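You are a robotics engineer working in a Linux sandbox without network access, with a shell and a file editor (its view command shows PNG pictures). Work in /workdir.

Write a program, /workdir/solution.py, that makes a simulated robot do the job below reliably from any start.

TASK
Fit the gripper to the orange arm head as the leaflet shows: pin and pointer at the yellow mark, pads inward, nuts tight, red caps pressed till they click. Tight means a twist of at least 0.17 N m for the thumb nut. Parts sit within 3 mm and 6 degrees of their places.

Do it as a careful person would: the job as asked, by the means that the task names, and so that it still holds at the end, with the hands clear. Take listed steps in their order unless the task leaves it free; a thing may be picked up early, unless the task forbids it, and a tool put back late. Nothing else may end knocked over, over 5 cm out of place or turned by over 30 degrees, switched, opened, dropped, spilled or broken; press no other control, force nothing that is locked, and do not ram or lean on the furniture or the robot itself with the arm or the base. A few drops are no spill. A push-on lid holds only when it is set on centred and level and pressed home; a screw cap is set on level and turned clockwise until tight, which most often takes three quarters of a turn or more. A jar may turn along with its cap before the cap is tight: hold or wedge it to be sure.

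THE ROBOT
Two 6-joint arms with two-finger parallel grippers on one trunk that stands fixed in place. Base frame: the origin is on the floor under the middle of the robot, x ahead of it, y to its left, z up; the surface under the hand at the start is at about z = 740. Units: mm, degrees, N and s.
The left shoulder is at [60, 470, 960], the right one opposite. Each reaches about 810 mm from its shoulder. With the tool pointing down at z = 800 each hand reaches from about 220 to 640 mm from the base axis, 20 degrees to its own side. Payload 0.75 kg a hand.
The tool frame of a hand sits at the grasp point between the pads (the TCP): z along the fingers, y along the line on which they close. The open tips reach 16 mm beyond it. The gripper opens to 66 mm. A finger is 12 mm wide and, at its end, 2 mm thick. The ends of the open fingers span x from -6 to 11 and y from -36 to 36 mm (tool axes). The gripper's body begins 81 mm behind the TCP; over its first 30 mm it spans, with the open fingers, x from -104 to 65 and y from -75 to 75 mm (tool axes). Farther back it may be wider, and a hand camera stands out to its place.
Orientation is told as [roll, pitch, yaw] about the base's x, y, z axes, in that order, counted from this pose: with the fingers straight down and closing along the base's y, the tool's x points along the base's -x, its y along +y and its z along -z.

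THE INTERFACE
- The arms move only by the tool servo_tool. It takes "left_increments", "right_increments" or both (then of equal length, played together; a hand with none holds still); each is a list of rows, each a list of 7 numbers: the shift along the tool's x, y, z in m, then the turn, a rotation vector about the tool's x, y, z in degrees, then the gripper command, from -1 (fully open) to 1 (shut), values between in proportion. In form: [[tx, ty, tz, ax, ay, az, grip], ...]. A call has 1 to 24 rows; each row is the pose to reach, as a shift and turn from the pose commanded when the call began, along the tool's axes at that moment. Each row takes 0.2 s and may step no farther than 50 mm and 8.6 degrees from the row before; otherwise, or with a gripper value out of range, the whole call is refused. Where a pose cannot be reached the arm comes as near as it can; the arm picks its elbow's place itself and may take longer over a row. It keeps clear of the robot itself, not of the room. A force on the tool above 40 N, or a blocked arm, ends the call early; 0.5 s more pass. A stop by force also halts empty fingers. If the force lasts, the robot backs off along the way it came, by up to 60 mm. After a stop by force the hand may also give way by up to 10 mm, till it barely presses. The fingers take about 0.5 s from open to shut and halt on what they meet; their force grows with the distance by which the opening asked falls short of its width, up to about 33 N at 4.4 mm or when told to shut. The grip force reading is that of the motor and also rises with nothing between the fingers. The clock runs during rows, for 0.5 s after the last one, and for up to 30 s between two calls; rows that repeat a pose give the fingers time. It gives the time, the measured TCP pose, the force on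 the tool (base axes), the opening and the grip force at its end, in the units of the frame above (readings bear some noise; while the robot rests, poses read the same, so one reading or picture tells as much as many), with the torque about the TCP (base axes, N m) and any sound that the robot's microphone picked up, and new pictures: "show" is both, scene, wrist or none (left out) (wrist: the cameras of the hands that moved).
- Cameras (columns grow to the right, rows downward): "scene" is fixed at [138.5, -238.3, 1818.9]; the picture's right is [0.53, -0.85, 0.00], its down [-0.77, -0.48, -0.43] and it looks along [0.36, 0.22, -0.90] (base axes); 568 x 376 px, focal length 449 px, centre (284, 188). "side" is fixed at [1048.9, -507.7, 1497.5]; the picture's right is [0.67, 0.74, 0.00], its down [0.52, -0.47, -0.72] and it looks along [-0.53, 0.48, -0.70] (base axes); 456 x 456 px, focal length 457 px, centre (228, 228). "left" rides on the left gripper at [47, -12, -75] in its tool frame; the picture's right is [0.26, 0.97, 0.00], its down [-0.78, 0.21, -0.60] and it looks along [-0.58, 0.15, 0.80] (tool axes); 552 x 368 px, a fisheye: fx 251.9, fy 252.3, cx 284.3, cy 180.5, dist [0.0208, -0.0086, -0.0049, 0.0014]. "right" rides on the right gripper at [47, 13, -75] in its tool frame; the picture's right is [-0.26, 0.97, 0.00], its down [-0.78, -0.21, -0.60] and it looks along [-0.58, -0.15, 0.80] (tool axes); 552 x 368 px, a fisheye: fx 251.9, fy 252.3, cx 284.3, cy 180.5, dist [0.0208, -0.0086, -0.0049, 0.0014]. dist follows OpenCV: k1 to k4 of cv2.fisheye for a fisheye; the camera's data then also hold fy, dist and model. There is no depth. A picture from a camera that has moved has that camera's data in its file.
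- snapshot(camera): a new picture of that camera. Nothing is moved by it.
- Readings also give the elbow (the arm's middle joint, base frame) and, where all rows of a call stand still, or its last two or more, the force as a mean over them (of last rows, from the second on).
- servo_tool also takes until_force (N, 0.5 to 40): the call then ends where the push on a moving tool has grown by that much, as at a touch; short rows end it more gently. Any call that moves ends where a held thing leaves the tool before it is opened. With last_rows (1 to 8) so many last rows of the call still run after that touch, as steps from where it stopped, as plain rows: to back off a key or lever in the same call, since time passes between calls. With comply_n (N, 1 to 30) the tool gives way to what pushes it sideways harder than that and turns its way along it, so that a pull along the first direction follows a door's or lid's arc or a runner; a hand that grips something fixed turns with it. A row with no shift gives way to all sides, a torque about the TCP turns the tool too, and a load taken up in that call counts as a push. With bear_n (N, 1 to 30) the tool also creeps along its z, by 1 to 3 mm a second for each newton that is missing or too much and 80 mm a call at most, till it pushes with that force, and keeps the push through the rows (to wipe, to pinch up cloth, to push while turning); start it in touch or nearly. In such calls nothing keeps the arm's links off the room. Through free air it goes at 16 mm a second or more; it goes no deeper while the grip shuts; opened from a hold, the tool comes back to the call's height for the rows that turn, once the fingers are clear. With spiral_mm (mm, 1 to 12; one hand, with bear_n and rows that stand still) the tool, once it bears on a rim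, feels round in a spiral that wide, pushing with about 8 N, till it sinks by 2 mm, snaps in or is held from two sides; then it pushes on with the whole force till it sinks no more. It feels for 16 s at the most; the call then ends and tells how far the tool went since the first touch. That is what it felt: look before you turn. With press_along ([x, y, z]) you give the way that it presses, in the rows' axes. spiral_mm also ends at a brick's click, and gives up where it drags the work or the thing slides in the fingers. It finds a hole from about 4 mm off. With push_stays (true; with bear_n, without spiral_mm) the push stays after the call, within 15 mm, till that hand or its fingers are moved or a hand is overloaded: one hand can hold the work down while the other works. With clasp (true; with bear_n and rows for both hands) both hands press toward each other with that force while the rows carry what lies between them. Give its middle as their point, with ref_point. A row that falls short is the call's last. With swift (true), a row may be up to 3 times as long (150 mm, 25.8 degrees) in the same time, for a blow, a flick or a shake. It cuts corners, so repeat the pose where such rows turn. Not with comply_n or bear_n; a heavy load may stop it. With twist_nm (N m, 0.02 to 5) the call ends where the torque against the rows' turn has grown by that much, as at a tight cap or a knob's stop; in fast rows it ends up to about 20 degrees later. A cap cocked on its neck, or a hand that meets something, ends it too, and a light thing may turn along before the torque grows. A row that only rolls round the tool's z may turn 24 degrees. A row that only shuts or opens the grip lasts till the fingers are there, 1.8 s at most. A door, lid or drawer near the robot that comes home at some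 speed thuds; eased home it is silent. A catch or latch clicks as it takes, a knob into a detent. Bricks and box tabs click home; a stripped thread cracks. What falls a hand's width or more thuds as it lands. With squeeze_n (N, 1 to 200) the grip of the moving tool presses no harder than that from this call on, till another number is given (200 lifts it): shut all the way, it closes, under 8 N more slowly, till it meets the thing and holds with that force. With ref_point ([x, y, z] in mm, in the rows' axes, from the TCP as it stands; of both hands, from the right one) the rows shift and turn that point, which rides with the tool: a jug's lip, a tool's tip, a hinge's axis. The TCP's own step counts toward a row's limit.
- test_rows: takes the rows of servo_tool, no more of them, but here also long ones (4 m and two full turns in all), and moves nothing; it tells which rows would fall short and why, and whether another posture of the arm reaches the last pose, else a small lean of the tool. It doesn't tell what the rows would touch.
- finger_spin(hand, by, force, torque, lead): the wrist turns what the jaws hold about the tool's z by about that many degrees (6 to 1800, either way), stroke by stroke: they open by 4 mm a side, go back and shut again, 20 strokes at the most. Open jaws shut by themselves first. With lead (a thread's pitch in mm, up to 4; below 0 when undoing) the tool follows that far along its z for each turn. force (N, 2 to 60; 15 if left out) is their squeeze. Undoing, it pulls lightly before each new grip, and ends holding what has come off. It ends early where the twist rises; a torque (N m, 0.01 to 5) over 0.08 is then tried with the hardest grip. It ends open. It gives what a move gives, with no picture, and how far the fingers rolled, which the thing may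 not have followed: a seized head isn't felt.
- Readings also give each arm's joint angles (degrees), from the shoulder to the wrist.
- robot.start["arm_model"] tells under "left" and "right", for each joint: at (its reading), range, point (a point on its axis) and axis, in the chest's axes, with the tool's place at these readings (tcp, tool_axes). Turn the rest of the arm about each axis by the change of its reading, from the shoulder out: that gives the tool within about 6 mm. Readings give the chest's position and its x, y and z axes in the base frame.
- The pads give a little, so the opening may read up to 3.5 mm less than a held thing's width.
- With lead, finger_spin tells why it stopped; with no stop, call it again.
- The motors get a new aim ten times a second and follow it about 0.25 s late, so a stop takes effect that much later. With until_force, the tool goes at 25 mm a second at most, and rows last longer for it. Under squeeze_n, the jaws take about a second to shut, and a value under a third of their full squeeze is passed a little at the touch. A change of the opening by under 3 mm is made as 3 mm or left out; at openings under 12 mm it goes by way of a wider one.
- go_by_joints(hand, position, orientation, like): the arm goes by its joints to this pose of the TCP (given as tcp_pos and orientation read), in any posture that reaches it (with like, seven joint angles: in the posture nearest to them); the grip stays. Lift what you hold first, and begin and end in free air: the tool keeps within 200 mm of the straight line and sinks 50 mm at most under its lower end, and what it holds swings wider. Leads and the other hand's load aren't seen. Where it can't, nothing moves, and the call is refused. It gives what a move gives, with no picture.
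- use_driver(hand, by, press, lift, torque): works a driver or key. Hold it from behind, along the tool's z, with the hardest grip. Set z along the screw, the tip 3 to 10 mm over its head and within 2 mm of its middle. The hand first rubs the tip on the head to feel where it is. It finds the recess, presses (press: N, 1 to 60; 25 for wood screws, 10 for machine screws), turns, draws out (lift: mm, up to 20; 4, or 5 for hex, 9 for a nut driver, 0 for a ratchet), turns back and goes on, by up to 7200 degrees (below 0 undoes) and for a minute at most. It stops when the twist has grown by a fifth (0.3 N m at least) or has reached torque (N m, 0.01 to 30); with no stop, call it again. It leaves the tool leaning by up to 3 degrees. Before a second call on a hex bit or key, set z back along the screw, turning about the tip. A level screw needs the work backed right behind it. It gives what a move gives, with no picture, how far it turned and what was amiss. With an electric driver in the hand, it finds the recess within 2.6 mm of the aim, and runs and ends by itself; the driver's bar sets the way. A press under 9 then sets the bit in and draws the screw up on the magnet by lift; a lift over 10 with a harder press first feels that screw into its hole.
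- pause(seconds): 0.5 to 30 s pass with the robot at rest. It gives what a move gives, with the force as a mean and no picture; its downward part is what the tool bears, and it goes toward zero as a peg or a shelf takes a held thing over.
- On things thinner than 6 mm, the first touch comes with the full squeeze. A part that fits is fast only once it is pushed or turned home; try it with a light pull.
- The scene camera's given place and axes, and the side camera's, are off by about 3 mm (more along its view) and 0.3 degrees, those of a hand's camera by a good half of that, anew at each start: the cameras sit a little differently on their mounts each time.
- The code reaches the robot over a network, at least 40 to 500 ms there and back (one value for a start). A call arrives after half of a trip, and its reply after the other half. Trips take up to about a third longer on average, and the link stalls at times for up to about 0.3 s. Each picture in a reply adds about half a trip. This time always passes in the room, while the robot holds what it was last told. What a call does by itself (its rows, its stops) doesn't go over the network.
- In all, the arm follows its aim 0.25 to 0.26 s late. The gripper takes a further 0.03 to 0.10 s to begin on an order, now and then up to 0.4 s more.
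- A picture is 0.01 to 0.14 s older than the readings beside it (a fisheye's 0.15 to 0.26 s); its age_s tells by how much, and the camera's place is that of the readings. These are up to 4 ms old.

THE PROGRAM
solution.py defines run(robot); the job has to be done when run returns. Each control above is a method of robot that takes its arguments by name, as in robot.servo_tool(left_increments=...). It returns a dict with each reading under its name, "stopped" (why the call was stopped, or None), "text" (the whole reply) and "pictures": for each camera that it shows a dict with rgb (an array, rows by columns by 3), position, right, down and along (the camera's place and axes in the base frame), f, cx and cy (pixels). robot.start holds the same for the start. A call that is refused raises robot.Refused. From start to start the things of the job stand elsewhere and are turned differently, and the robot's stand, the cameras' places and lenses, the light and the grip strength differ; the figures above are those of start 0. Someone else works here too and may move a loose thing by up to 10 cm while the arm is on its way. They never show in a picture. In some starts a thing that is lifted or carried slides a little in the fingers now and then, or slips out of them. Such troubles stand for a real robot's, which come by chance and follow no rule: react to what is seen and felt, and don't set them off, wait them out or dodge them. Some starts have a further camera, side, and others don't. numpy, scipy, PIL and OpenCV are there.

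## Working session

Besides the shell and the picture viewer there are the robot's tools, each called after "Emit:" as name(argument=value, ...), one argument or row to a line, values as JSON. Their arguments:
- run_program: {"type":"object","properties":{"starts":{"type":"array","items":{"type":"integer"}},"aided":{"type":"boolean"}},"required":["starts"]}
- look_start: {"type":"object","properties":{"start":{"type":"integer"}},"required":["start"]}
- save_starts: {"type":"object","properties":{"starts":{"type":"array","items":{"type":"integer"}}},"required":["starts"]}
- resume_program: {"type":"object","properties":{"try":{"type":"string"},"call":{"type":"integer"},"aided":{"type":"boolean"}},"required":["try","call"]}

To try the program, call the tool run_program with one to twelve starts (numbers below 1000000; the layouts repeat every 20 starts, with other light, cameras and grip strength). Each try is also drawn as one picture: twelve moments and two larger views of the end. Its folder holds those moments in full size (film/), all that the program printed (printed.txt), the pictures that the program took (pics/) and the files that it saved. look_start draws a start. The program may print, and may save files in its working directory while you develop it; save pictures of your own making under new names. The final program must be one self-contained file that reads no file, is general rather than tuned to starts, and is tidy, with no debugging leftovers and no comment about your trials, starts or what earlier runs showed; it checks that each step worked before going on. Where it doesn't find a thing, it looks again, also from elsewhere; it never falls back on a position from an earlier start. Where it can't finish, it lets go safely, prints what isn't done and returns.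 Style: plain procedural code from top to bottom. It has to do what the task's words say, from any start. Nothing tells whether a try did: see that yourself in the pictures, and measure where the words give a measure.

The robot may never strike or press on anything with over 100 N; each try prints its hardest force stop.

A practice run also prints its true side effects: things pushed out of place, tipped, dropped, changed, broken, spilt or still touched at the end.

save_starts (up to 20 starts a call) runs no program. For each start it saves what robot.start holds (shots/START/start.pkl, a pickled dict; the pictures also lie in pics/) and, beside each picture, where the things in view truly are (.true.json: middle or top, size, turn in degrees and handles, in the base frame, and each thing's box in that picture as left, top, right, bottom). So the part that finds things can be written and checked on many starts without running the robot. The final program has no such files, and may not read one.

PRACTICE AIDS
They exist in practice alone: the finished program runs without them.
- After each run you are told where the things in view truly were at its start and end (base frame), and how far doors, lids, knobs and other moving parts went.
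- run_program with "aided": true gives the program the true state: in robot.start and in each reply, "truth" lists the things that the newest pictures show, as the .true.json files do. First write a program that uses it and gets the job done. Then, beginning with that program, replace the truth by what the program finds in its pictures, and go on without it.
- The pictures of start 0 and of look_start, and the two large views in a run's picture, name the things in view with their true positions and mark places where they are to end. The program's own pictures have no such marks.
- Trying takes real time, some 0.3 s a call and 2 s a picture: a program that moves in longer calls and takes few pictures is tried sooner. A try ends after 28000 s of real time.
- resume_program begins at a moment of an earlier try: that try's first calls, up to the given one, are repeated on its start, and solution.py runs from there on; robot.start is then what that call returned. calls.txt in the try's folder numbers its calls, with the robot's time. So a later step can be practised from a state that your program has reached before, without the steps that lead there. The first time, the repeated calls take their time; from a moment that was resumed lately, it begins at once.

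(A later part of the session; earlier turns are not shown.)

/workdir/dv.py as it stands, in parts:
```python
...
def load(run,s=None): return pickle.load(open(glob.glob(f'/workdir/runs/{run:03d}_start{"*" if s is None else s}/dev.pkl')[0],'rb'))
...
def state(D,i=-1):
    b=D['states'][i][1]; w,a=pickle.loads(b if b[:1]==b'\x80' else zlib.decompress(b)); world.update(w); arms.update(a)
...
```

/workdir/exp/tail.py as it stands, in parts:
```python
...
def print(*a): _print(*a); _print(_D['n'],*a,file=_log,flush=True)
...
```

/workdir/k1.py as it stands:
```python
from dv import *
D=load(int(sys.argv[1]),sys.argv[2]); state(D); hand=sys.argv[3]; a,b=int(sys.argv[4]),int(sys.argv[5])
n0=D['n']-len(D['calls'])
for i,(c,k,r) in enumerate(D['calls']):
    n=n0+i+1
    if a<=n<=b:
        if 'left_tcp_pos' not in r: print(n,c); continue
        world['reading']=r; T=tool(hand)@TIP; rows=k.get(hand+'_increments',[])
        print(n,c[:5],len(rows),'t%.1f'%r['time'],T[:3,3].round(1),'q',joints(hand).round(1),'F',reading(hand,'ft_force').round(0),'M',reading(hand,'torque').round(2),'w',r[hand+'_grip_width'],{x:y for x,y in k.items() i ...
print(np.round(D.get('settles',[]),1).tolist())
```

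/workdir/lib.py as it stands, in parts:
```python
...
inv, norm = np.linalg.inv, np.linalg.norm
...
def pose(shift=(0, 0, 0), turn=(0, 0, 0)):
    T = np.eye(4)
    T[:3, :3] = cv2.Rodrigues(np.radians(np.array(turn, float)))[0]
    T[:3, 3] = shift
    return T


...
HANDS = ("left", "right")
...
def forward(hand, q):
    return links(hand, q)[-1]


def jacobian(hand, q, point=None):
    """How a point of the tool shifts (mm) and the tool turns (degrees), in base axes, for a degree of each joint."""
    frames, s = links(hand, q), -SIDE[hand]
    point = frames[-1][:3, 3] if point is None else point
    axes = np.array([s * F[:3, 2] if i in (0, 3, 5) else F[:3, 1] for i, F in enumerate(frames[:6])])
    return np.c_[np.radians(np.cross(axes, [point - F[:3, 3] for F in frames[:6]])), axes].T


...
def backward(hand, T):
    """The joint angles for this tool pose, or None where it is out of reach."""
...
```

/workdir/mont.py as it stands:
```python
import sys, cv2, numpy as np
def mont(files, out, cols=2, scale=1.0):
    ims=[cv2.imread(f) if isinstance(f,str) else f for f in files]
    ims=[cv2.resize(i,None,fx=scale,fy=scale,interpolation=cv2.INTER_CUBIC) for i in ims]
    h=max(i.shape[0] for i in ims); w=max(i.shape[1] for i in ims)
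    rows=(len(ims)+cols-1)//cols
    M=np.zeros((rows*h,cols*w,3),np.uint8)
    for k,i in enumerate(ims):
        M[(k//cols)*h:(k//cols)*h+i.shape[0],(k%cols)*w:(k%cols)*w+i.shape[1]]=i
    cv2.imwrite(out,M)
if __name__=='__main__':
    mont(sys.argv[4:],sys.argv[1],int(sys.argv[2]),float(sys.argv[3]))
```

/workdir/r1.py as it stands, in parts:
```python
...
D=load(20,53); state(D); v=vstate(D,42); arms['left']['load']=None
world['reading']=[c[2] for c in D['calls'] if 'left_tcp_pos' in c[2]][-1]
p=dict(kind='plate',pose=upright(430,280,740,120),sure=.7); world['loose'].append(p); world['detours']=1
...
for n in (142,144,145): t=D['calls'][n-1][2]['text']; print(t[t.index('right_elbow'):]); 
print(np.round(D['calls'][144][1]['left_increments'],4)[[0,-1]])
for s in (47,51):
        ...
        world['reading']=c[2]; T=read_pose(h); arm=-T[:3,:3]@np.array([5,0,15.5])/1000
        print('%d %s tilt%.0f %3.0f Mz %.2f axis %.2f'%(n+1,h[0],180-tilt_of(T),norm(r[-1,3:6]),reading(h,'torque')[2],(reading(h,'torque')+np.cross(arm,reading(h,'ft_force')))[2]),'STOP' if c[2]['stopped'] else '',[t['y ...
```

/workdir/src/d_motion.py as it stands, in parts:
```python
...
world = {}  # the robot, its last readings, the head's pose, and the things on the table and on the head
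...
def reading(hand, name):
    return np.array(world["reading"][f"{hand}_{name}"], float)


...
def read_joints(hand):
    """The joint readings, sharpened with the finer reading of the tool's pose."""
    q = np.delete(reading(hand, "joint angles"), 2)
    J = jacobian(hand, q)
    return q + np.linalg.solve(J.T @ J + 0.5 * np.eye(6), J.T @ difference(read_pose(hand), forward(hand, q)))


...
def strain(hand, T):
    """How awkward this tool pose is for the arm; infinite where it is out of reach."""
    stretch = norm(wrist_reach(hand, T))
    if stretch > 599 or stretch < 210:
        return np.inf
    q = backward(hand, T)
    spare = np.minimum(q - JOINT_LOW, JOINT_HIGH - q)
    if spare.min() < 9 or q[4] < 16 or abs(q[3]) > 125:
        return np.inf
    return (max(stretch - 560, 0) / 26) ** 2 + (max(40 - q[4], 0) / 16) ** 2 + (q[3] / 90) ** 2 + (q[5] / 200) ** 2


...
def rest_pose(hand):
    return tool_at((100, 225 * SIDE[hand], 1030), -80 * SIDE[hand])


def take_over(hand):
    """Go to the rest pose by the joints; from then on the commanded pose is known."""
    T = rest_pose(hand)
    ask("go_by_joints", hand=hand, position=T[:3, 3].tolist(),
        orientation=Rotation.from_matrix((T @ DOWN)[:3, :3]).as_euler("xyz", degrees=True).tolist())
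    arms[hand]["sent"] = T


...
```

View /workdir/start0/pics/000_scene.png

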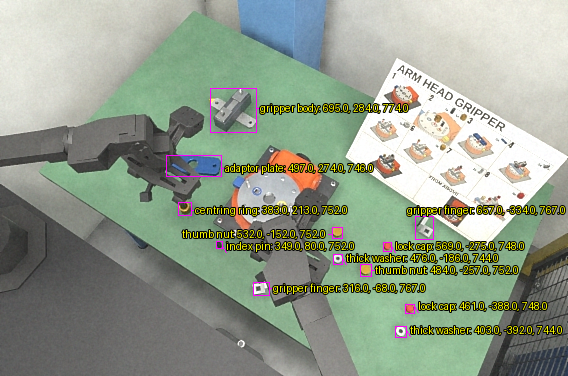

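```bash
cd /workdir && cut -c1-190 runs/020_start51/log.txt | grep -v "^ [0-9]* turn\|sight_head\|note_parts" | head -230
```

```text
 3 find_head 0.75 <489.0 123.2 840.0 y0.0 t0.0>
 59 choose ==== pin <340.8 76.4 740.0 y0.0 t0.0> left lean8 cost0.3  t137
 62 part v18 0.89 [-0.4  0.  -0.  -0.   0.   0. ]
 70 load v19 f0.85 (tight 0.85 wide 0.91) [-1.5  1.5 -0.7 -0.   0.   0. ] w10.4 t0.4 TRUE 337 80 779 y-14 t1
 75 load v20 f0.80 (tight 0.80 wide 0.86) [-0.1 -0.1  0.2 -0.  -0.   0. ] w10.4 t0.2 TRUE 491 86 859 y-14 t0
 75 measure_head f0.85 [-0.  -0.1  0.1  0.2  0.1  0. ]
 79 lower 11.5 -> 14.0 xy[0.8 0.7]
 80 bear 5 N t2.0 [ -0.8  -0.3 -13.4  -0.1  -0.2   0. ] F[ 3.  -1.4  7.5]TRUE 490 85 838 y-14 t0
 81 load v21 f0.61 (tight 0.61 wide 0.61) [-0.2  0.4  0.1 -0.   0.   0. ] w10.4 t0.2 TRUE 490 85 838 y-14 t0
 81 measure_head f0.78 [ 0.2  0.1  0.   0.2  0.1 -0. ]
 84 measure_head f0.84 [-0.1 -0.1  0.   0.2 -0.1 -0.1]
 84 locate v22 0.74 [ 0.   0.   1.4  0.   0.  -0. ]TRUE 490 85 838 y-14 t0
 87 choose ==== ring <544.8 251.9 739.9 y0.0 t0.0> left lean8 cost0.2  t184
 92 part v24 0.59 [ 4.4 -0.5 -0.  -0.  -0.   0. ]
 99 load v25 f0.77 (tight 0.77 wide 0.79) [-1.1  1.8  1.2  0.  -0.  -0. ] w26.6 t0.3 TRUE 539 251 779 y67 t1
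 103 load v26 f0.89 (tight 0.89 wide 0.88) [-0.1  0.   0.5  0.  -0.  -0. ] w26.6 t0.1 TRUE 489 121 861 y117 t0
 103 measure_head f0.86 [ 0.2  0.1 -0.1  0.1 -0.   0. ]
 105 lower 10.5 -> 10.7 xy[ 0.9 -0. ]
 106 bear 5 N t1.9 [  0.2  -0.8 -12.6  -0.2  -0.4   0. ] F[ 1.4 -0.4  6.6]TRUE 490 120 839 y117 t0
 107 load v27 f0.79 (tight 0.79 wide 0.79) [-0.3  0.1  0.4  0.   0.  -0. ] w26.6 t0.3 TRUE 490 120 839 y117 t0
 107 measure_head f0.85 [ 0.3 -0.   0.1  0.2  0.   0.1]
 110 measure_head f0.89 [ 0.1  0.1 -0.1  0.1 -0.2 -0.1]
 110 locate v28 0.86 [ 0.  -0.1 -0.9  0.1  0.  -0. ]TRUE 490 120 839 y117 t0
 114 choose ==== plate <390.8 459.8 740.4 y90.5 t0.0> left lean8 cost0.6  t230
 117 part v30 0.92 [ 0.1  0.5  0.2  0.   0.  -0. ]
 123   [st] stopped in row 5 (left hand): the held thing left the tool; the commanded pose is now the measured one
124 Trying again: the plate is not between the fingers
 136 choose ==== plate <390.7 460.4 740.5 y91.1 t0.0> left lean8 cost0.6  t283
 139 part v36 0.93 [ 0.2  0.6  0.1 -0.   0.  -0. ]
 145 load v37 f0.91 (tight 0.91 wide 0.92) [-0.1  1.7  0.1  0.1  0.1  0. ] w49.7 t0.1 TRUE 385 463 775 y92 t0
 150 load v38 f0.91 (tight 0.91 wide 0.91) [ 0.1  0.   0.1 -0.  -0.1  0.1] w49.7 t0.6 TRUE 490 123 889 y-90 t1
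 150 measure_head f0.99 [-0.2 -0.  -0.  -0.   0.1 -0. ]
 153 lower 34.0 -> 37.5 xy[-0.  -0.1]
 154 bear 5 N t1.9 [  0.3  -0.9 -11.9  -0.1  -0.3   0.1] F[ 3.4 -1.6  4.1]TRUE 490 121 871 y-89 t0
 155   [st] stopped in row 6 (left hand): it sank and bears again, or is held from two sides; the commanded pose is now th
 155 bear 12 N t6.5 [  0.7  -1.5 -25.6  -2.2   0.2  -0.3] F[-1.7  2.1  0.3]the left : [0.6, -0.6, -25.6]TRUE 490 120 846 y-90 t0
 156 load v39 f0.92 (tight 0.58 wide 0.92) [ 0.2 -0.  -0.5  0.1  2.4 -0. ] w49.7 t0.2 TRUE 490 120 846 y-90 t0
 156 measure_head f0.88 [-0.1 -0.4 -0.   0.1 -0.1 -0. ]
 159 measure_head f0.95 [-0.   0.  -0.   0.1 -0.1  0. ]
 159 locate v40 0.76 [ 0.3  0.4 -0.  -0.1  0.   0.1]TRUE 490 120 846 y-90 t0
 162 choose ==== body <528.2 352.3 739.5 y-179.8 t0.0> left lean8 cost0.4  t335
 165 part v42 0.82 [-0.   0.4 -0.3 -0.  -0.  -0.2]
 171 load v43 f0.67 (tight 0.67 wide 0.69) [-1.2  1.9 -0.2 -0.3 -0.  -0.4] w41.8 t0.4 TRUE 517 354 807 y-180 t0
 175 load v44 f0.72 (tight 0.72 wide 0.74) [ 0.1 -0.2 -0.4  0.3  0.4  0.1] w41.8 t0.8 TRUE 491 113 919 y-90 t1
 175 measure_head f0.89 [0.1 0.2 0.  0.1 0.2 0.1]
 179 lower 22.0 -> 24.4 xy[0.6 0.9]
 180 bear 5 N t2.0 [-0.3  0.1 -1.5  0.1  0.1 -0.1] F[-0.3 -1.  -3.1]TRUE 491 113 910 y-90 t0
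 181   [st] stopped in row 6 (left hand): it sank and bears again, or is held from two sides; the commanded pose is now th
 181 bear 12 N t9.1 [ -0.3   0.4 -23.6  -0.3  -0.9   0.4] F[-1.7  1.4  1.3]the left : [-0.4, -0.1, -13.7]TRUE 491 113 887 y-90 t0
 182 load v45 f0.72 (tight 0.72 wide 0.74) [ 0.2 -0.1 -0.6 -0.1  0.3  0.3] w41.8 t0.6 TRUE 491 113 887 y-90 t0
 182 measure_head f0.85 [ 0.4  0.2  0.  -0.   0.3  0.1]
 185 measure_head f0.91 [-0.  -0.1  0.  -0.   0.2  0. ]
 185 locate v46 0.88 [-0.3 -0.2 -0.2  0.1 -0.3 -0.2]TRUE 490 114 886 y-90 t0
 190 choose ==== washer <428.3 -156.8 740.0 y0.0 t0.0> right lean38 cost2.2  t398
 194 part v48 0.83 [ 0.7  0.8  0.   0.  -0.  -0. ]
 203 load v49 f0.88 (tight 0.61 wide 0.88) [-3.   0.7  4.1 -0.  -0.6  0. ] w20.2 t0.7 TRUE 423 -152 773 y-135 t1
 210 load v50 f0.86 (tight 0.86 wide 0.86) [-0.   0.2  0.4 -0.   0.   0. ] w20.2 t0.2 TRUE 490 61 889 y119 t0
 210 measure_head f0.68 [-0.3  0.6  0.3 -0.2 -0.3 -0.1]
 212 lower 14.0 -> 15.1 xy[-0.7 -0.4]
 213 bear 5 N t2.0 [  0.    1.  -15.1   0.2  -0.1  -0.1] F[1.3 0.3 1.9]TRUE 490 61 865 y119 t0
 214 load v51 f0.73 (tight 0.73 wide 0.73) [-0.  -0.1 -0.1 -0.   0.   0. ] w20.2 t0.5 TRUE 490 61 865 y119 t0
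 214 measure_head f0.66 [-0.5  0.1  0.4  0.1 -0.3 -0. ]
 217 measure_head f0.75 [-0.4 -0.2 -0.1  0.1 -0.   0.1]
 217 locate v52 0.80 [-0.1  0.1 -0.4 -0.   0.   0. ]TRUE 489 60 864 y118 t0
 220 choose ==== washer <371.3 -207.7 739.9 y0.0 t0.0> right lean0 cost4.1 RELAY<330.0 0.0 740.0 y0.0 t0.0> t450
 223 part v54 0.94 [-0.8  0.6 -0.   0.  -0.   0. ]
 230 load v55 f0.73 (tight 0.73 wide 0.84) [-1.1  0.9 -0.2  0.  -0.   0. ] w20.5 t0.1 TRUE 371 -205 774 y151 t0
 232 load v56 f0.84 (tight 0.69 wide 0.84) [-1.   0.1  0.9 -0.1 -4.  -0. ] w20.5 t4.3 TRUE 327 3 765 y166 t0
 235 lower 2.0 -> 2.9 xy[ 0.5 -0.5]
 236 bear 4 N t1.9 [ 0.9  2.3 -2.7  0.4 -0.2 -0. ] F[-3.1 -6.3  6.8]TRUE 331 4 745 y166 t4
 243 choose ==== washer <334.2 3.6 740.0 y-0.0 t0.0> left lean0 cost0.1  t496
 247 part v58 0.90 [ 0.  -0.2  0.1 -0.  -0.  -0. ]
 254 load v59 f0.76 (tight 0.76 wide 0.81) [-0.4  1.2 -0.4  0.   0.  -0. ] w20.5 t0.4 TRUE 331 7 773 y166 t0
 260 load v60 f0.76 (tight 0.76 wide 0.81) [ 0.2  0.7  0.   0.   0.  -0. ] w20.5 t0.1 TRUE 492 180 890 y-164 t0
 260 measure_head f0.81 [ 1.2  0.1 -0.5  0.6 -0.1 -0.3]
 265 lower 14.0 -> 13.5 xy[-1.  -1.3]
 266 bear 5 N t1.9 [  0.1   0.4 -12.4   0.   -0.1  -0.1] F[ 2.2 -0.1 12. ]TRUE 490 179 865 y-165 t0
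 267 load v61 f0.61 (tight 0.61 wide 0.69) [-0.4 -0.3 -0.2 -0.  -0.   0. ] w20.5 t0.6 TRUE 490 179 865 y-165 t0
 267 measure_head f0.74 [ 0.4  0.1 -0.1  0.5  0.2 -0.3]
 270 measure_head f0.80 [ 0.5 -0.1 -0.   0.3  0.2 -0.3]
 270 locate v62 0.79 [-0.  -0.1 -0.8  0.   0.  -0. ]TRUE 490 180 864 y-165 t0
 273 choose ==== nut <442.3 -77.1 740.1 y-0.0 t0.0> left lean31 cost1.2  t547
 278 part v64 0.89 [-0.2 -0.3  0.3 -0.   0.  -0. ]
 288 load v65 f0.80 (tight 0.80 wide 0.80) [-0.1  1.6 -0.   0.  -0.  -0.1] w22.7 t0.7 TRUE 440 -73 779 y-93 t1
 292 load v66 f0.85 (tight 0.85 wide 0.88) [ 0.1  0.  -0.   0.  -0.  -0. ] w22.7 t0.2 TRUE 491 60 895 y-78 t1
 292 measure_head f0.68 [-0.4  0.   0.3 -0.4  0.1 -0.6]
 293 lower 5.0 -> 7.6 xy[-0.1 -0.3]
 294 bear 5 N t2.0 [ 0.   0.1 -0.   0.   0.   0. ] F[-3.   0.2  4.4]TRUE 490 60 888 y-78 t0
 295 load v67 f0.85 (tight 0.85 wide 0.85) [-0.1 -0.   0.2 -0.   0.   0. ] w22.7 t0.4 TRUE 490 60 888 y-78 t0
 295 measure_head f0.74 [-0.1 -0.2  0.3 -0.4  0.1 -0.7]
 298 longest_stroke left 128 lean 16
 298 longest_stroke right 64 lean 38
 301 measure_head f0.81 [-0.3  0.1 -0.5 -0.2 -0.1 -0.4]
 301 locate v68 0.90 [-0.   0.1  7.8 -0.   0.  -0. ]TRUE 490 60 888 y-117 t0
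 376   [st] stopped in row 3 (left hand): the torque grew by the amount asked; the commanded pose is now the measured one
 387   [st] stopped in row 5 (left hand): the torque grew by the amount asked; the commanded pose is now the measured one
 408   [st] stopped in row 3 (left hand): the torque grew by the amount asked; the commanded pose is now the measured one
 424   [st] stopped in row 3 (left hand): the torque grew by the amount asked; the commanded pose is now the measured one
 430   [st] stopped in row 3 (left hand): the torque grew by the amount asked; the commanded pose is now the measured one
 434 measure_head f0.78 [-0.1 -0.3  0.4 -0.2  0.1 -0.4]
 434 locate v69 0.87 [-0.  -0.   0.1  0.  -0.  -0. ]TRUE 490 60 881 y-110 t0
 439 choose ==== nut <419.3 -296.9 739.9 y0.0 t0.0> right lean0 cost4.0 RELAY<330.0 0.0 740.0 y0.0 t0.0> t940
 443 part v71 0.90 [-0.4  0.2 -0.1  0.   0.   0. ]
 449 load v72 f0.81 (tight 0.81 wide 0.86) [ 0.3  1.   0.6  0.   0.  -0. ] w22.7 t0.1 TRUE 419 -294 781 y71 t0
 451 load v73 f0.81 (tight 0.81 wide 0.82) [-0.   0.   0.1 -0.   0.  -0. ] w22.7 t0.1 TRUE 328 4 772 y102 t0
 454 lower 2.0 -> 2.6 xy[-0.2 -0.7]
 455 bear 4 N t1.9 [ 0.3  0.  -1.9  0.1 -0.  -0. ] F[-1.2 -1.5  7.6]TRUE 330 1 752 y101 t0
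 462 choose ==== nut <333.0 -0.4 740.0 y-0.0 t0.0> left lean0 cost0.0  t985
 466 part v75 0.89 [-0.2  0.1 -0.1 -0.   0.   0. ]
 472 load v76 f0.74 (tight 0.74 wide 0.78) [-0.   1.7 -0.7  0.   0.   0. ] w22.7 t0.4 TRUE 331 2 779 y102 t0
 477 load v77 f0.74 (tight 0.74 wide 0.77) [-0.2  0.2  0.   0.   0.   0. ] w22.7 t0.2 TRUE 491 179 895 y146 t0
 477 measure_head f0.71 [ 0.5 -0.1 -0.5  0.4  0.  -0.2]
 482 lower 5.0 -> 9.8 xy[0.6 0.3]
 483 bear 5 N t2.0 [-0.2 -0.   0.1 -0.   0.1  0. ] F[-1.3 -1.4  3.6]TRUE 491 180 889 y147 t5
 484 bear 12 N t17.6 [-0.8  0.3 -1.5 -1.5 -1.2 -1.7] F[ 5.6 -5.9 11.9]the left : [-1.2, 0.5, -1.3]TRUE 490 180 888 y147 t0
 485 load v78 f0.78 (tight 0.78 wide 0.80) [ 0.2 -0.  -0.2 -0.   0.  -0. ] w22.7 t1.6 TRUE 490 180 888 y147 t0
 485 measure_head f0.78 [ 0.5  0.  -0.6  0.5  0.  -0.2]
 488 longest_stroke left 176 lean 0
 488 longest_stroke right -8 lean 0
 491 measure_head f0.71 [ 0.5 -0.1 -0.4  0.4  0.2 -0.4]
 491 locate v79 0.81 [-0.1  0.1  6.2 -0.  -0.1 -0. ]TRUE 490 180 888 y104 t0
 552   [st] stopped in row 7 (left hand): the torque grew by the amount asked; the commanded pose is now the measured one
 559   [st] stopped in row 16 (left hand): the held thing left the tool; the commanded pose is now the measured one
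 565   [st] stopped in row 7 (left hand): the torque grew by the amount asked; the commanded pose is now the measured one
 571   [st] stopped in row 11 (left hand): the torque grew by the amount asked; the commanded pose is now the measured one
 575 measure_head f0.81 [ 0.1  0.  -0.5  0.1 -0.3 -0.2]
 575 locate v80 0.82 [-0.1  0.   0.3 -0.  -0.1 -0. ]TRUE 490 180 881 y121 t0
 578 choose ==== finger <375.6 -111.3 740.0 y-74.3 t0.0> left lean24 cost1.4  t1314
 583 part v82 0.87 [ 0.4 -0.1  0.1  0.   0.  -0. ]
 591 load v83 f0.76 (tight 0.76 wide 0.77) [-1.4  1.7  0.3  0.  -0.1  0.1] w11.9 t0.3 TRUE 366 -111 794 y-74 t0
 598 load v84 f0.82 (tight 0.82 wide 0.83) [-0.   0.   0.3  0.  -0.  -0.1] w11.9 t0.1 TRUE 525 121 954 y-90 t0
 598 measure_head f0.75 [-0.  -0.9 -1.   0.1  0.  -0.2]
 600 lower 18.0 -> 19.4 xy[-0.  -0.4]
 601 bear 5 N t2.0 [  0.4  -0.4 -17.7  -0.1  -0.    0.3] F[ 0.8 -1.3  2.5]TRUE 525 120 928 y-90 t0
 602 load v85 f0.84 (tight 0.84 wide 0.84) [-0.1  0.  -0.1  0.   0.  -0.1] w11.9 t0.3 TRUE 525 120 927 y-90 t0
 602 measure_head f0.75 [-0.3 -1.3 -1.3 -0.1 -0.  -0.1]
 605 measure_head f0.74 [-0.4 -1.7 -1.7 -0.1 -0.1 -0.1]
 605 locate v86 0.88 [-0.1  0.2  0.9 -0.1 -0.   0.1]TRUE 525 120 927 y-90 t0
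 610 choose ==== finger <660.0 -52.0 739.9 y-82.4 t0.0> right lean50 cost7.0 RELAY<330.0 80.0 740.0 y30.0 t0.0> t1371
 615 part v88 0.75 [-0.4  2.8 -0.8  0.   0.   2.6]
619 Trying again: the fingers did not get down to the finger
 622 choose ==== finger <660.8 -52.0 739.7 y-82.4 t0.0> right lean50 cost7.0 RELAY<330.0 80.0 740.0 y30.0 t0.0> t1392
 627 part v90 0.72 [ 0.3  1.  -0.7  0.  -0.   1.2]
 635 load v91 f0.75 (tight 0.75 wide 0.77) [-0.8  0.6  0.7  0.  -0.  -0.1] w23.0 t0.4 TRUE 651 -53 790 y-81 t1
 639 load v92 f0.74 (tight 0.74 wide 0.78) [-0.7 -0.   0.4  0.1 -0.  -0.2] w23.0 t0.6 TRUE 330 73 787 y32 t1
 642 lower 2.0 -> 1.8 xy[-1.4 -0.4]
 643 bear 4 N t1.9 [ 0.9  2.8 -1.5  0.8 -0.1 -0.1] F[-4.4 -5.2  5.8]TRUE 334 75 768 y31 t0
 650 choose ==== finger <333.4 80.6 740.0 y31.2 t0.0> left lean8 cost0.2  t1451
 653 part v94 0.84 [-0.2 -0.2 -0.1  0.  -0.  -0.6]
 660 load v95 f0.72 (tight 0.72 wide 0.83) [-0.7  1.3 -0.2 -0.   0.  -0.1] w23.0 t0.6 TRUE 334 76 795 y32 t1
 667 load v96 f0.77 (tight 0.77 wide 0.83) [-0.   0.1 -0.1 -0.   0.  -0.2] w23.0 t0.1 TRUE 456 121 957 y91 t0
 667 measure_head f0.83 [ 0.3  0.5 -0.2 -0.1  0.  -0.2]
 670 lower 18.0 -> 19.0 xy[-0.6 -0.4]
 671 bear 5 N t2.0 [  0.1   0.1 -13.7  -0.1  -0.1  -0.3] F[ 2.7 -1.7  1.9]TRUE 455 120 932 y90 t0
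 672 bear 12 N t17.6 [-0.  -0.1 -4.8 -0.7 -1.   0.2] F[-7.2  6.1  9.7]the left : [0.1, 0.3, -0.1]TRUE 455 121 928 y89 t1
 673 load v97 f0.79 (tight 0.79 wide 0.87) [ 0.7  0.8 -1.6  0.1  0.1  0.1] w23.0 t1.6 TRUE 455 121 928 y89 t1
 673 measure_head f0.84 [ 0.5  0.3 -0.1 -0.2  0.1 -0.4]
 676 measure_head f0.84 [ 0.3  0.4 -0.4 -0.2  0.  -0.3]
 676 locate v98 0.78 [-0.2 -0.1  0.   0.  -0.1 -0.6]TRUE 455 120 927 y89 t0
 681 choose ==== cap <614.5 -114.0 740.0 y0.0 t0.0> right lean31 cost15.0 RELAY<446.6 74.9 839.9 y0.0 t0.0> t1526
 684 part v100 0.83 [ 0.  -0.2 -0.2 -0.  -0.   0. ]
 691 load v101 f0.97 (tight 0.97 wide 0.99) [-0.5  0.8  0.5 -0.  -0.   0. ] w16.9 t0.2 TRUE 611 -113 773 y-9 t1
 694 load v102 f0.93 (tight 0.93 wide 0.95) [ 0.1  0.  -0.2  0.   0.  -0. ] w16.9 t0.1 TRUE 438 79 869 y37 t1
 697 lower 2.0 -> 1.0 xy[-2.2  1.4]
 698 bear 4 N t2.0 [ 1.4  1.4 -0.3  0.5 -0.3 -0. ] F[-1. -1.  5.]TRUE 443 77 849 y37 t1
 701 measure_head f0.78 [-0.5  0.   0.2 -0.2  0.2  0. ]
 701 locate v103 0.94 [ 0.4 -0.2 -0.  -0.  -0.  -0. ]TRUE 443 77 848 y37 t0
 701 choose ==== cap <447.0 75.1 839.9 y-0.4 t0.0> left lean79 cost13.1  t1563
 707 measure_head f0.74 [ 0.3  0.1  0.5 -0.1 -0.1 -0.4]
 707 locate v104 0.92 [-1.6  0.   0.2 -0.   0.  -0. ]TRUE 443 77 848 y37 t0
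 714 load v105 f0.58 (tight 0.58 wide 0.60) [-0.4  1.4 -0.1  0.  -0.   0. ] w16.9 t0.5 TRUE 443 77 868 y37 t0
 721 load v106 f0.80 (tight 0.80 wide 0.84) [ 0.7  0.5 -0.5 -0.   0.   0. ] w16.9 t0.3 TRUE 534 121 935 y-99 t0
 721 measure_head f0.76 [-0.5 -1.8  0.8  0.4 -0.5 -0.3]
 724 lower 6.5 -> 8.0 xy[-0.4 -0. ]
 725 bear 5 N t2.0 [ 0.5 -0.4 -6.8 -0.4 -0.1  0. ] F[-3.7  1.8  5.9]TRUE 533 119 922 y-99 t1
 726   [heard] snap
 726 bear 14 N t1.9 [ 0.2  0.6 -1.2 -1.1 -0.1 -0.3] F[-9.8  6.5 13.3]heard: snapTRUE 533 120 921 y-99 t1
 729 measure_head f0.69 [ 0.5 -2.1  0.3  0.   0.2 -0.2]
 729 locate v107 0.80 [-0.   0.  -0.8 -0.  -0.  -0. ]TRUE 533 120 921 y-99 t0
 735 choose ==== cap <477.5 -208.9 739.9 y0.0 t0.0> right lean50 cost5.5  t1643
 739 part v109 0.91 [ 2.4  0.4 -0.6 -0.  -0.   0. ]
 746 load v110 f0.98 (tight 0.98 wide 1.00) [-0.3  0.8  0.9 -0.  -0.   0. ] w16.9 t0.3 TRUE 475 -204 778 y36 t0
 753 load v111 f0.94 (tight 0.94 wide 0.98) [-0.2 -0.1  0.7 -0.  -0.   0. ] w16.9 t0.3 TRUE 447 120 935 y-70 t0
 753 measure_head f0.72 [ 0.6  0.5  0.5 -0.   0.4 -0.2]
 755 lower 6.5 -> 9.0 xy[0.  0.4]
 756 bear 5 N t2.0 [ 0.3  0.4  0.1  0.1 -0.3 -0.1] F[-3.3 -1.   5.9]TRUE 448 121 928 y-70 t0
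 757   [st] stopped in row 6 (right hand): it sank and bears again, or is held from two sides; the commanded pose is now t
 757 bear 12 N t4.1 [ 0.6  0.3 -6.4  0.4 -0.7 -0.4] F[-3.4 -5.2  2.6]the right : [0.5, 0.2, -6.6]TRUE 448 121 922 y-72 t12
 758 bear 14 N t2.0 [ 0.8  1.3 -0.4  0.7 -1.  -0.4] F[-10.1 -10.9  14. ]TRUE 448 122 922 y-73 t13
 759 bear 21 N t1.9 [ 2.8  1.6 -2.1  0.9 -0.9 -0.1] F[-10.7 -16.4  17.9]TRUE 448 122 922 y-73 t14
 760 bear 28 N t2.0 [ 1.4  1.1 -1.3  0.9 -0.8 -0.4] F[-17.6 -25.3  24.5]TRUE 448 122 922 y-72 t13
 767 load v112 f1.00 (tight 0.44 wide 1.00) [ -1.1  -0.1  -3.6  -0.1 -14.8   0.1] w16.9 t14.7 TRUE 450 116 945 y-72 t15
 767 measure_head f0.72 [ 0.7  0.4  0.6  0.1  0.3 -0.2]
767 Trying again: the cap cannot be fitted as it is held
 769 load v113 f0.93 (tight 0.93 wide 0.93) [ 0.2  0.1 -0.3  0.  -0.  -0. ] w16.9 t0.1 TRUE 442 77 869 y-57 t0
 771 lower 2.0 -> 2.2 xy[0.4 0.9]
 772 bear 4 N t2.0 [ 1.2  1.9 -1.4  0.6 -0.5  0.1] F[-0.8 -1.9  7. ]TRUE 444 79 849 y-57 t1
 775 measure_head f0.77 [-0.3 -0.4  0.2 -0.1 -0.  -0.1]
 775 locate v114 0.85 [ 2.9  1.1  0.1 -0.   0.  -0. ]TRUE 444 79 848 y-57 t0
 775 choose ==== cap <448.0 77.7 839.9 y-0.4 t0.0> left lean-36 cost4.1  t1717
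 780 measure_head f0.70 [-0.4  0.3  0.4  0.2  0.3 -0.7]
 780 locate v115 0.96 [ 0.3  1.  -0.   0.   0.   0. ]TRUE 444 79 848 y-57 t0
 787 load v116 f0.99 (tight 0.42 wide 0.99) [-2.1  1.7 -0.8 -0.   0.4 -0.1] w16.9 t0.6 TRUE 444 79 871 y-57 t0
 790 load v117 f0.96 (tight 0.96 wide 0.96) [-0.   0.   0.1  0.   0.   0. ] w16.9 t0.5 TRUE 448 122 937 y-71 t0
 790 measure_head f0.82 [ 0.3  0.   0.4 -0.   0.1 -0.3]
 793 lower 6.5 -> 8.4 xy[0.4 0.4]
 794 bear 5 N t1.9 [-0.3 -1.1 -0.9 -0.1 -0.2 -0. ] F[-1.4 -0.3  7.1]TRUE 448 121 928 y-71 t0
 795   [st] stopped in row 6 (left hand): it sank and bears again, or is held from two sides; the commanded pose is now th
 795   [heard] snap
 795 bear 12 N t2.5 [-1.1 -0.2 -7.4  0.5 -0.4 -0.1] F[-1.9 -0.1  0.5]the left : [-0.9, -0.1, -7.3] | heard: snapTRUE 447 121 921 y-72 t0
 798 measure_head f0.80 [ 0.6 -0.5  0.   0.1  0.1 -0.2]
 798 locate v118 0.96 [-0.   0.3  0.6 -0.1 -0.  -0. ]TRUE 447 121 921 y-72 t0
800 calls 800 views 119 cpu 178 time 1765.0 settle [1.02 0.92]
```

```bash
cd /workdir && for s in 40 41 42 43 44 47 50 51 52 53 57 58; do echo "== $s"; grep -E "^ [0-9]+ turn|torque grew|left the tool|longest_stroke" runs/020_start$s/log.txt | awk '{ if ($2=="turn") printf "%s:%s ", $3, substr($4,3); else if ($2=="longest_stroke") printf "\n[%s %s l%s] ", $3,$4,$6; else if (index($0,"torque")) printf "T! "; else printf "L! " }'; echo; done; python k1.py 20 51 left 724 730 | head -8;  python k1.py 20 51 right 755 764 | head -12
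```

```text
== 40
40:0.10 
[left 40 l31] 
[right 136 l31] 
[left 40 l31] 
[right 136 l31] 
[left 40 l31] 
[right 136 l31] 
== 41

== 42
40:0.07 
[left 40 l31] 
[right 136 l31] 
[left 40 l31] 
[right 136 l31] 
[left 40 l31] 
[right 136 l31] 
== 43
40:0.10 
[left 128 l16] 
[right 136 l31] 
[left 128 l16] 
[right 136 l31] 
[left 128 l16] 
[right 136 l31] 
== 44
L! L! 
== 47
40:0.10 
[left 16 l38] 
[right 176 l0] 176:0.08 176:0.08 176:0.06 176:0.03 176:0.05 176:0.06 176:0.09 176:0.05 176:0.08 16:0.06 160:0.09 16:0.08 160:0.07 16:0.10 160:0.09 16:0.12 160:0.38 16:0.28 160:0.40 16:0.15 160:0.42 16:0.13 160:0.42 16:0.13 160:0.41 16:0.20 160:0.36 
[left 16 l38] 
[right 176 l0] 16:0.22 160:0.35 T! 16:-0.21 16:0.13 16:0.21 160:0.27 T! 16:-0.16 16:0.22 16:0.17 160:0.28 T! 16:-0.19 16:0.19 T! 16:-0.03 16:0.17 40:0.04 
[left 120 l24] 
[right 40 l31] 120:0.10 120:0.10 120:0.06 120:0.06 120:0.06 120:0.08 120:0.12 120:0.09 120:0.07 120:0.06 120:0.05 120:0.09 120:0.11 120:0.05 120:0.07 16:0.13 104:0.08 16:0.09 104:0.09 16:0.09 104:0.35 16:0.21 104:0.39 16:0.15 104:0.41 16:0.25 104:0.32 T! 16:-0.21 16:0.28 16:0.29 104:0.19 T! 16:0.04 16:0.19 16:0.28 104:0.15 T! 16:-0.12 16:0.26 T! 16:-0.03 16:0.15 
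== 50

== 51
L! 40:0.06 
[left 128 l16] 
[right 64 l38] 128:0.08 128:0.07 128:0.09 128:0.08 128:0.11 128:0.12 128:0.06 128:0.08 128:0.10 128:0.09 128:0.08 128:0.08 128:0.10 128:0.09 128:0.11 128:0.11 16:0.06 112:0.28 T! 16:-0.22 16:0.27 16:0.21 112:0.31 T! 16:-0.24 16:0.39 16:0.18 112:0.33 16:0.21 112:0.36 16:0.22 112:0.38 T! 16:-0.22 16:0.24 16:0.24 112:0.40 16:0.25 112:0.43 T! 16:-0.22 16:0.31 T! 16:-0.20 16:0.25 40:0.07 
[left 176 l0] 
[right -8 l0] 176:0.11 176:0.08 176:0.10 176:0.08 176:0.11 176:0.07 176:0.05 176:0.12 176:0.06 16:0.13 160:0.08 16:0.09 160:0.12 16:0.15 160:0.10 16:0.24 160:0.30 T! 16:-0.29 16:0.24 16:0.49 L! 160:-0.06 T! 16:-0.11 16:0.36 T! 16:-0.03 16:0.29 
== 52

== 53

== 57

== 58

724 servo 4 t1618.7 [533.9 112.  929.7] q [  16.5   59.9   45.6   77.1   92.7 -106.8] F [-0. -1.  2.] M [-0.06  0.08  0.01] w 16.9 {}  
725 servo 6 t1620.7 [534.4 111.5 923. ] q [  16.5   60.8   45.5   77.4   92.6 -107.7] F [-4.  2.  6.] M [ 0.02  0.09 -0.04] w 16.9 {'bear_n': 5}  
726 servo 6 t1622.6 [534.6 112.2 921.8] q [  16.4   61.5   45.    78.2   93.1 -108.5] F [-10.   6.  13.] M [0.15 0.23 0.02] w 16.9 {'bear_n': 14}  
727 servo 3 t1624.0 [536.4 111.6 915.3] q [  16.4   62.    45.    78.    92.4 -108.8] F [0. 2. 8.] M [ 0.03  0.21 -0.12] w 21.2 {}  
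728 servo 8 t1626.6 [549.9 146.  904. ] q [  12.9   64.2   41.9   75.9   95.5 -107.2] F [-11.   2.   1.] M [-0.04 -0.08  0.08] w 20.9 {}  
729 snapshot
730 servo 24 t1633.9 [ 111.7  187.2 1032. ] q [ 74.2 -11.7 105.6   7.5  87.6  -8.7] F [ 2. -3.  2.] M [-0.05  0.02 -0.06] w 20.9 {}  
[[0.0, 0.7], [1.0, 0.6], [2.0, 1.3], [3.0, 1.1], [3.0, 0.4], [2.0, 0.6], [1.0, 0.9], [1.0, 1.0], [1.0, 0.2], [1.0, 0.4], [0.0, 0.2], [1.0, 0.3], [1.0, 0.3], [0.0, 1.8], [1.0, 0.5], [0.0, 0.4], [1.0, 0.8], [2.0, 0.4], [0.0, 0.9], [1.0, 0.4], [0.0, 0.7], [1.0, 0.7], [3.0, 0.5], [1.0, 1.8], [2.0, 0.9], [2.0, 1.0], [4.0, 1.4], [1.0, 0.5], [0.0, 1.9], [1.0, 0.8], [1.0, 0.5], [2.0, 0.9], [1.0, 1.3], [1.0, 0.6], [1.0, 0.6], [3.0, 1.2], [4.0, 1.6], [2.0, 1.3], [3.0, 4.8], [2.0, 1.5], [2.0, 0.1], [0.0, 0.5], [0.0, 0.6], [0.0, 0.7], [0.0, 0.5], [0.0, 0.3], [0.0, 0.3], [0.0, 1.5], [0.0, 1.4], [0.0, 0.5], [0.0, 0.3], [0.0, 1.5], [0.0, 1.3], [0.0, 1.3], [0.0, 0.5], [0.0, 0.5], [0.0, 0.3], [0.0, 0.6], [1.0, 2.9], [1.0, 0.7], [1.0, 1.1], [0.0, 0.6], [1.0, 1.3], [0.0, 0.7], [0.0, 0.8], [0.0, 1.4], [1.0, 0.9], [0.0, 0.6], [0.0, 0.6], [1.0, 1.2], [1.0, 0.9], [1.0, 0.2], [0.0, 0.8], [2.0, 0.8], [1.0, 0.5], [1.0, 0.5], [0.0, 0.6], [2.0, 0.9], [4.0, 0.6], [0.0, 0.6], [0.0, 0.8], [0.0, 0.4], [0.0, 0.9], [0.0, 0.8], [0.0, 0.8], [0.0, 0.7], [0.0, 1.2], [0.0, 0.7], [0.0, 0.9], [0.0, 0.6], [0.0, 1.2], [1.0, 0.7], [0.0, 0.7], [1.0, 1.1], [1.0, 1.2], [1.0, 1.2], [2.0, 3.4], [3.0, 1.2], [0.0, 1.0], [4.0, 0.3], [1.0, 0.5], [2.0, 1.7], [1.0, 0.7], [2.0, 2.8], [1.0, 0.2], [2.0, 1.4], [2.0, 0.4], [0.0, 1.5], [1.0, 0.3], [1.0, 0.7], [4.0, 0.6], [2.0, 0.5], [0.0, 0.5], [0.0, 1.0], [2.0, 2.4], [2.0, 2.7], [0.0, 0.8], [1.0, 0.3], [1.0, 0.9], [2.0, 0.3], [2.0, 0.1], [1.0, 0.4], [2.0, 0.9], [0.0, 0.8], [3.0, 0.7], [1.0, 0.5], [4.0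, 6.0], [1.0, 0.4], [0.0, 0.8], [2.0, 0.7], [0.0, 0.2], [1.0, 0.6], [2.0, 0.5]]
755 servo 5 t1681.3 [449.8 118.  929.7] q [ 63.8  50.   46.7 -37.2  45.3  51.9] F [-3. -3.  5.] M [0.   0.06 0.04] w 16.9 {}  
756 servo 6 t1683.3 [450.1 118.3 929.8] q [ 63.9  50.   46.8 -37.7  45.1  52.4] F [-3. -1.  6.] M [-0.14  0.11 -0.01] w 16.9 {'bear_n': 5}  
757 servo 6 t1687.4 [450.7 118.7 923.5] q [ 64.1  50.2  48.1 -40.   43.8  55. ] F [-3. -5.  3.] M [ 0.01 -0.04  0.  ] w 16.9 {'bear_n': 12, 'spiral_mm': 2.5} stopped in row 6 (right hand): it sank a 
758 servo 6 t1689.4 [451.5 119.9 923.1] q [ 64.3  50.3  48.8 -42.3  42.9  57.5] F [-10. -11.  14.] M [-0.45  0.08 -0.17] w 16.9 {'bear_n': 14}  
759 servo 6 t1691.3 [454.2 121.5 920.9] q [ 64.2  50.5  49.4 -44.4  41.4  59.7] F [-11. -16.  18.] M [-0.39  0.05 -0.15] w 16.9 {'bear_n': 21}  
760 servo 6 t1693.3 [455.6 122.6 919.6] q [ 64.3  50.7  50.  -46.7  40.5  62.4] F [-18. -25.  24.] M [-0.52  0.   -0.24] w 16.9 {'bear_n': 28}  
761 servo 6 t1695.3 [455.2 122.2 919.9] q [ 64.2  50.7  49.5 -44.9  40.9  60.6] F [-11. -21.  11.] M [-0.1 -0.1  0. ] w 16.9 {}  
762 servo 5 t1697.0 [453.  119.4 920.7] q [ 63.2  51.1  45.9 -35.3  44.5  50.2] F [ 4.  3. -4.] M [ 0.26 -0.22  0.  ] w 16.9 {}  
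763 servo 2 t1698.2 [451.6 118.3 920.7] q [ 63.6  50.9  46.3 -36.6  44.9  50.9] F [18. 24. -4.] M [ 0.39 -0.26  0.14] w 16.9 {}  
764 servo 2 t1699.3 [450.6 117.3 921.8] q [ 63.7  50.8  46.2 -36.5  45.6  50.8] F [19. 26. -9.] M [ 0.44 -0.29  0.17] w 16.9 {}  
[[0.0, 0.7], [1.0, 0.6], [2.0, 1.3], [3.0, 1.1], [3.0, 0.4], [2.0, 0.6], [1.0, 0.9], [1.0, 1.0], [1.0, 0.2], [1.0, 0.4], [0.0, 0.2], [1.0, 0.3], [1.0, 0.3], [0.0, 1.8], [1.0, 0.5], [0.0, 0.4], [1.0, 0.8], [2.0, 0.4], [0.0, 0.9], [1.0, 0.4], [0.0, 0.7], [1.0, 0.7], [3.0, 0.5], [1.0, 1.8], [2.0, 0.9], [2.0, 1.0], [4.0, 1.4], [1.0, 0.5], [0.0, 1.9], [1.0, 0.8], [1.0, 0.5], [2.0, 0.9], [1.0, 1.3], [1.0, 0.6], [1.0, 0.6], [3.0, 1.2], [4.0, 1.6], [2.0, 1.3], [3.0, 4.8], [2.0, 1.5], [2.0, 0.1], [0.0, 0.5], [0.0, 0.6], [0.0, 0.7], [0.0, 0.5], [0.0, 0.3], [0.0, 0.3], [0.0, 1.5], [0.0, 1.4], [0.0, 0.5], [0.0, 0.3], [0.0, 1.5], [0.0, 1.3], [0.0, 1.3], [0.0, 0.5], [0.0, 0.5], [0.0, 0.3], [0.0, 0.6], [1.0, 2.9], [1.0, 0.7], [1.0, 1.1], [0.0, 0.6], [1.0, 1.3], [0.0, 0.7], [0.0, 0.8], [0.0, 1.4], [1.0, 0.9], [0.0, 0.6], [0.0, 0.6], [1.0, 1.2], [1.0, 0.9], [1.0, 0.2], [0.0, 0.8], [2.0, 0.8], [1.0, 0.5], [1.0, 0.5], [0.0, 0.6], [2.0, 0.9], [4.0, 0.6], [0.0, 0.6], [0.0, 0.8], [0.0, 0.4], [0.0, 0.9], [0.0, 0.8], [0.0, 0.8], [0.0, 0.7], [0.0, 1.2], [0.0, 0.7], [0.0, 0.9], [0.0, 0.6], [0.0, 1.2], [1.0, 0.7], [0.0, 0.7], [1.0, 1.1], [1.0, 1.2], [1.0, 1.2], [2.0, 3.4], [3.0, 1.2], [0.0, 1.0], [4.0, 0.3], [1.0, 0.5], [2.0, 1.7], [1.0, 0.7], [2.0, 2.8], [1.0, 0.2], [2.0, 1.4], [2.0, 0.4], [0.0, 1.5], [1.0, 0.3], [1.0, 0.7], [4.0, 0.6], [2.0, 0.5], [0.0, 0.5], [0.0, 1.0], [2.0, 2.4], [2.0, 2.7], [0.0, 0.8], [1.0, 0.3], [1.0, 0.9], [2.0, 0.3], [2.0, 0.1], [1.0, 0.4], [2.0, 0.9], [0.0, 0.8], [3.0, 0.7], [1.0, 0.5], [4.0, 6.0], [1.0, 0.4], [0.0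, 0.8], [2.0, 0.7], [0.0, 0.2], [1.0, 0.6], [2.0, 0.5]]
```

```bash
cd /workdir && cat > s1.py <<'EOF'
from dv import *
import collections
rec=[]
for s in (40,41,42,43,44,47,50,51,52,53,57,58):
    D=load(20,s); state(D); sent={}
    for c,k,r in D['calls']:
        if 'left_tcp_pos' not in r: continue
        world['reading']=r
        if c=='go_by_joints': sent[k['hand']]=rest_pose(k['hand']); continue
        for hand in HANDS:
            rows=k.get(hand+'_increments')
            if rows is None: continue
            if 'bear_n' in k or r['stopped'] or 'out of reach' in r['text']: sent[hand]=None
            if sent.get(hand) is None: continue
            x=np.array(rows[-1]); sent[hand]=sent[hand]@pose(x[:3]*1e3,x[3:6])
            qc=backward(hand,sent[hand]); q=read_joints(hand)
            if qc is None: continue
            J=jacobian(hand,q); tau=(np.degrees(J[:3]).T/1000)@reading(hand,'ft_force')+J[3:].T@reading(hand,'torque')
            rec.append((s,HANDS.index(hand),*(qc-q),*tau,*q))
rec=np.array(rec); print(rec.shape)
for j in range(6):
    out=[]
    for s in np.unique(rec[:,0]):
        m=rec[rec[:,0]==s]; same=(np.diff(m[:,1])==0)&(abs(np.diff(m[:,14:],axis=0)).max(1)<6)
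        e=np.diff(m[:,2+j])[same]; t=np.diff(m[:,8+j])[same]
        if len(e)>8: k=(e@t)/(e@e); out.append((k,np.corrcoef(e,t)[0,1]))
    print(j,np.array(out).T.round(3))
EOF
python s1.py
```

```text
(1989, 20)
0 [[-0.46 -0.91 -0.49 -0.26 -0.62 -0.88 -0.72 -0.65 -0.62 -0.19 -0.08 -0.63]
 [-0.3  -0.55 -0.29 -0.19 -0.22 -0.39 -0.22 -0.26 -0.16 -0.12 -0.05 -0.33]]
1 [[-1.24 -0.67 -0.57 -0.62 -1.34 -0.56 -1.57 -1.1  -0.62 -0.9  -0.77 -1.01]
 [-0.54 -0.57 -0.44 -0.38 -0.55 -0.29 -0.65 -0.64 -0.35 -0.6  -0.48 -0.61]]
2 [[-2.33 -2.12 -2.41 -2.17 -0.3  -1.68 -2.42 -1.83 -1.9  -2.63 -1.55 -2.47]
 [-0.7  -0.63 -0.62 -0.56 -0.08 -0.42 -0.46 -0.57 -0.46 -0.75 -0.4  -0.69]]
3 [[-0.06 -0.42  0.07 -0.22 -0.24 -0.23 -0.8   0.07 -0.29  0.12 -0.17 -0.11]
 [-0.07 -0.37  0.07 -0.26 -0.09 -0.26 -0.33  0.05 -0.15  0.08 -0.13 -0.11]]
4 [[-0.35 -0.58 -1.44 -1.74 -1.13  0.11 -1.28 -1.82 -1.73 -2.58 -1.48 -1.38]
 [-0.09 -0.16 -0.35 -0.43 -0.59 -0.04 -0.56 -0.45 -0.48 -0.52 -0.42 -0.41]]
5 [[-0.08 -0.09 -0.03 -0.06 -0.04 -0.1   0.   -0.09 -0.04 -0.14 -0.12  0.05]
 [-0.37 -0.35 -0.14 -0.2  -0.22 -0.4   0.01 -0.42 -0.15 -0.49 -0.44  0.19]]
```

```bash
cd /workdir && cat > s2.py <<'EOF'
from dv import *
rec=[]
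for run,s in [(20,s) for s in (40,41,42,43,44,47,50,51,52,53,57,58)]:
    D=load(run,s); state(D); prev=None
    for c,k,r in D['calls']:
        if 'left_tcp_pos' not in r: continue
        for hand in HANDS:
            rows=k.get(hand+'_increments')
            if rows is None or 'bear_n' in k or r['stopped'] or 'out of reach' in r['text']: continue
            def st(r):
                world['reading']=r; q=read_joints(hand); J=jacobian(hand,q)
                return q,(np.degrees(J[:3]).T/1000)@reading(hand,'ft_force')+J[3:].T@reading(hand,'torque'),reading(hand,'ft_force')
            q0,t0,f0=st(prev); q1,t1,f1=st(r); x=np.array(rows[-1])
            if abs(q1-q0).max()>12 or norm(f1-f0)<11: continue
            qa=q0.copy()
            qb=backward(hand,forward(hand,qa)@pose(x[:3]*1e3,x[3:6]))
            if qb is None: continue
            rec.append((s,*((qb-qa)-(q1-q0)),*(t1-t0),norm(f1-f0)))
        prev=r
rec=np.array(rec); print(rec.shape)
for j in range(6):
    e,t=rec[:,1+j],rec[:,7+j]; print(j,'k',(e@t)/(e@e),(t@t)/(e@t),np.corrcoef(e,t)[0,1])
print(rec[np.argsort(-rec[:,-1])[:16]])
EOF
python s2.py
```

```text
(269, 14)
0 k -1.0626815922388382 -6.741100967707206 -0.39714425408081755
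1 k -0.7906824997829871 -5.694693102108753 -0.37195497940411243
2 k -2.8836228738848475 -7.2487618062333 -0.6316517260165608
3 k -0.6148638273677591 -2.5122276201585625 -0.49250063813376255
4 k -1.6497292734944513 -17.58875844019904 -0.2792386734988537
5 k -0.07570525756892854 -0.509404976499554 -0.3845673029170044
[[51.    0.18 -1.84 -0.35 -1.03  2.17  0.14  0.22  9.17  1.1   0.54 -2.87  0.18 31.93]
 [51.   -1.47  0.84  0.02 -0.23 -2.81  0.03  1.36 -3.8   1.8   0.38  3.27 -0.05 27.18]
 [51.    0.72 -1.4   0.98  0.49  0.84  0.13  0.28 -0.78 -4.38 -0.54 -3.82 -0.02 25.1 ]
 [47.    0.02  0.03 -0.05  0.1   0.58 -0.18  0.58 -5.42 -6.1   0.1  -4.12  0.17 22.7 ]
 [51.   -0.03 -1.49  0.7   0.12  0.3   0.25 -4.14  0.63 -2.12  0.74 -4.47  0.01 22.55]
 [40.   -0.04 -2.08  0.91  0.05 -0.01 -0.31  1.38 -0.15 -4.26 -0.18 -4.18  0.04 22.48]
 [42.    0.52  1.65 -0.58 -0.05 -0.14  0.14 -0.54  1.77  5.16 -0.11  4.23 -0.01 22.1 ]
 [57.    0.24 -1.81  0.8   0.08  0.26 -0.07  0.06 -1.03 -4.51 -0.04 -3.9  -0.06 21.84]
 [40.    0.33  2.03 -0.85 -0.08 -0.07 -0.1  -1.58  0.57  4.41  0.17  4.2   0.02 21.77]
 [57.   -0.48  1.66 -0.64 -0.   -0.07  0.04  2.18  0.99  4.68 -0.2   3.99  0.02 21.26]
 [42.   -0.19 -1.65  0.89  0.1   0.35 -0.01  0.66 -1.77 -4.87  0.18 -3.92 -0.04 20.63]
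 [47.    0.06  1.63 -0.87 -0.12  0.04 -0.01  1.28  1.82  4.51 -0.02  3.8  -0.02 20.61]
 [47.   -0.07  1.67 -0.99 -0.03  0.28  0.19 -1.01  1.14  4.52  0.03  4.03  0.02 20.59]
 [53.    0.16  1.52 -0.5   0.34  0.06 -0.56 -1.64  1.65  4.42  0.23  3.87  0.01 20.5 ]
 [51.   -0.03  1.67 -0.86  0.21  0.11 -0.19 -1.86  0.09  3.15  0.1   3.1   0.06 20.44]
 [57.   -0.43  1.77 -0.87  0.   -0.08  0.42  0.15  0.15  4.24 -0.04  3.28 -0.04 20.03]]
```

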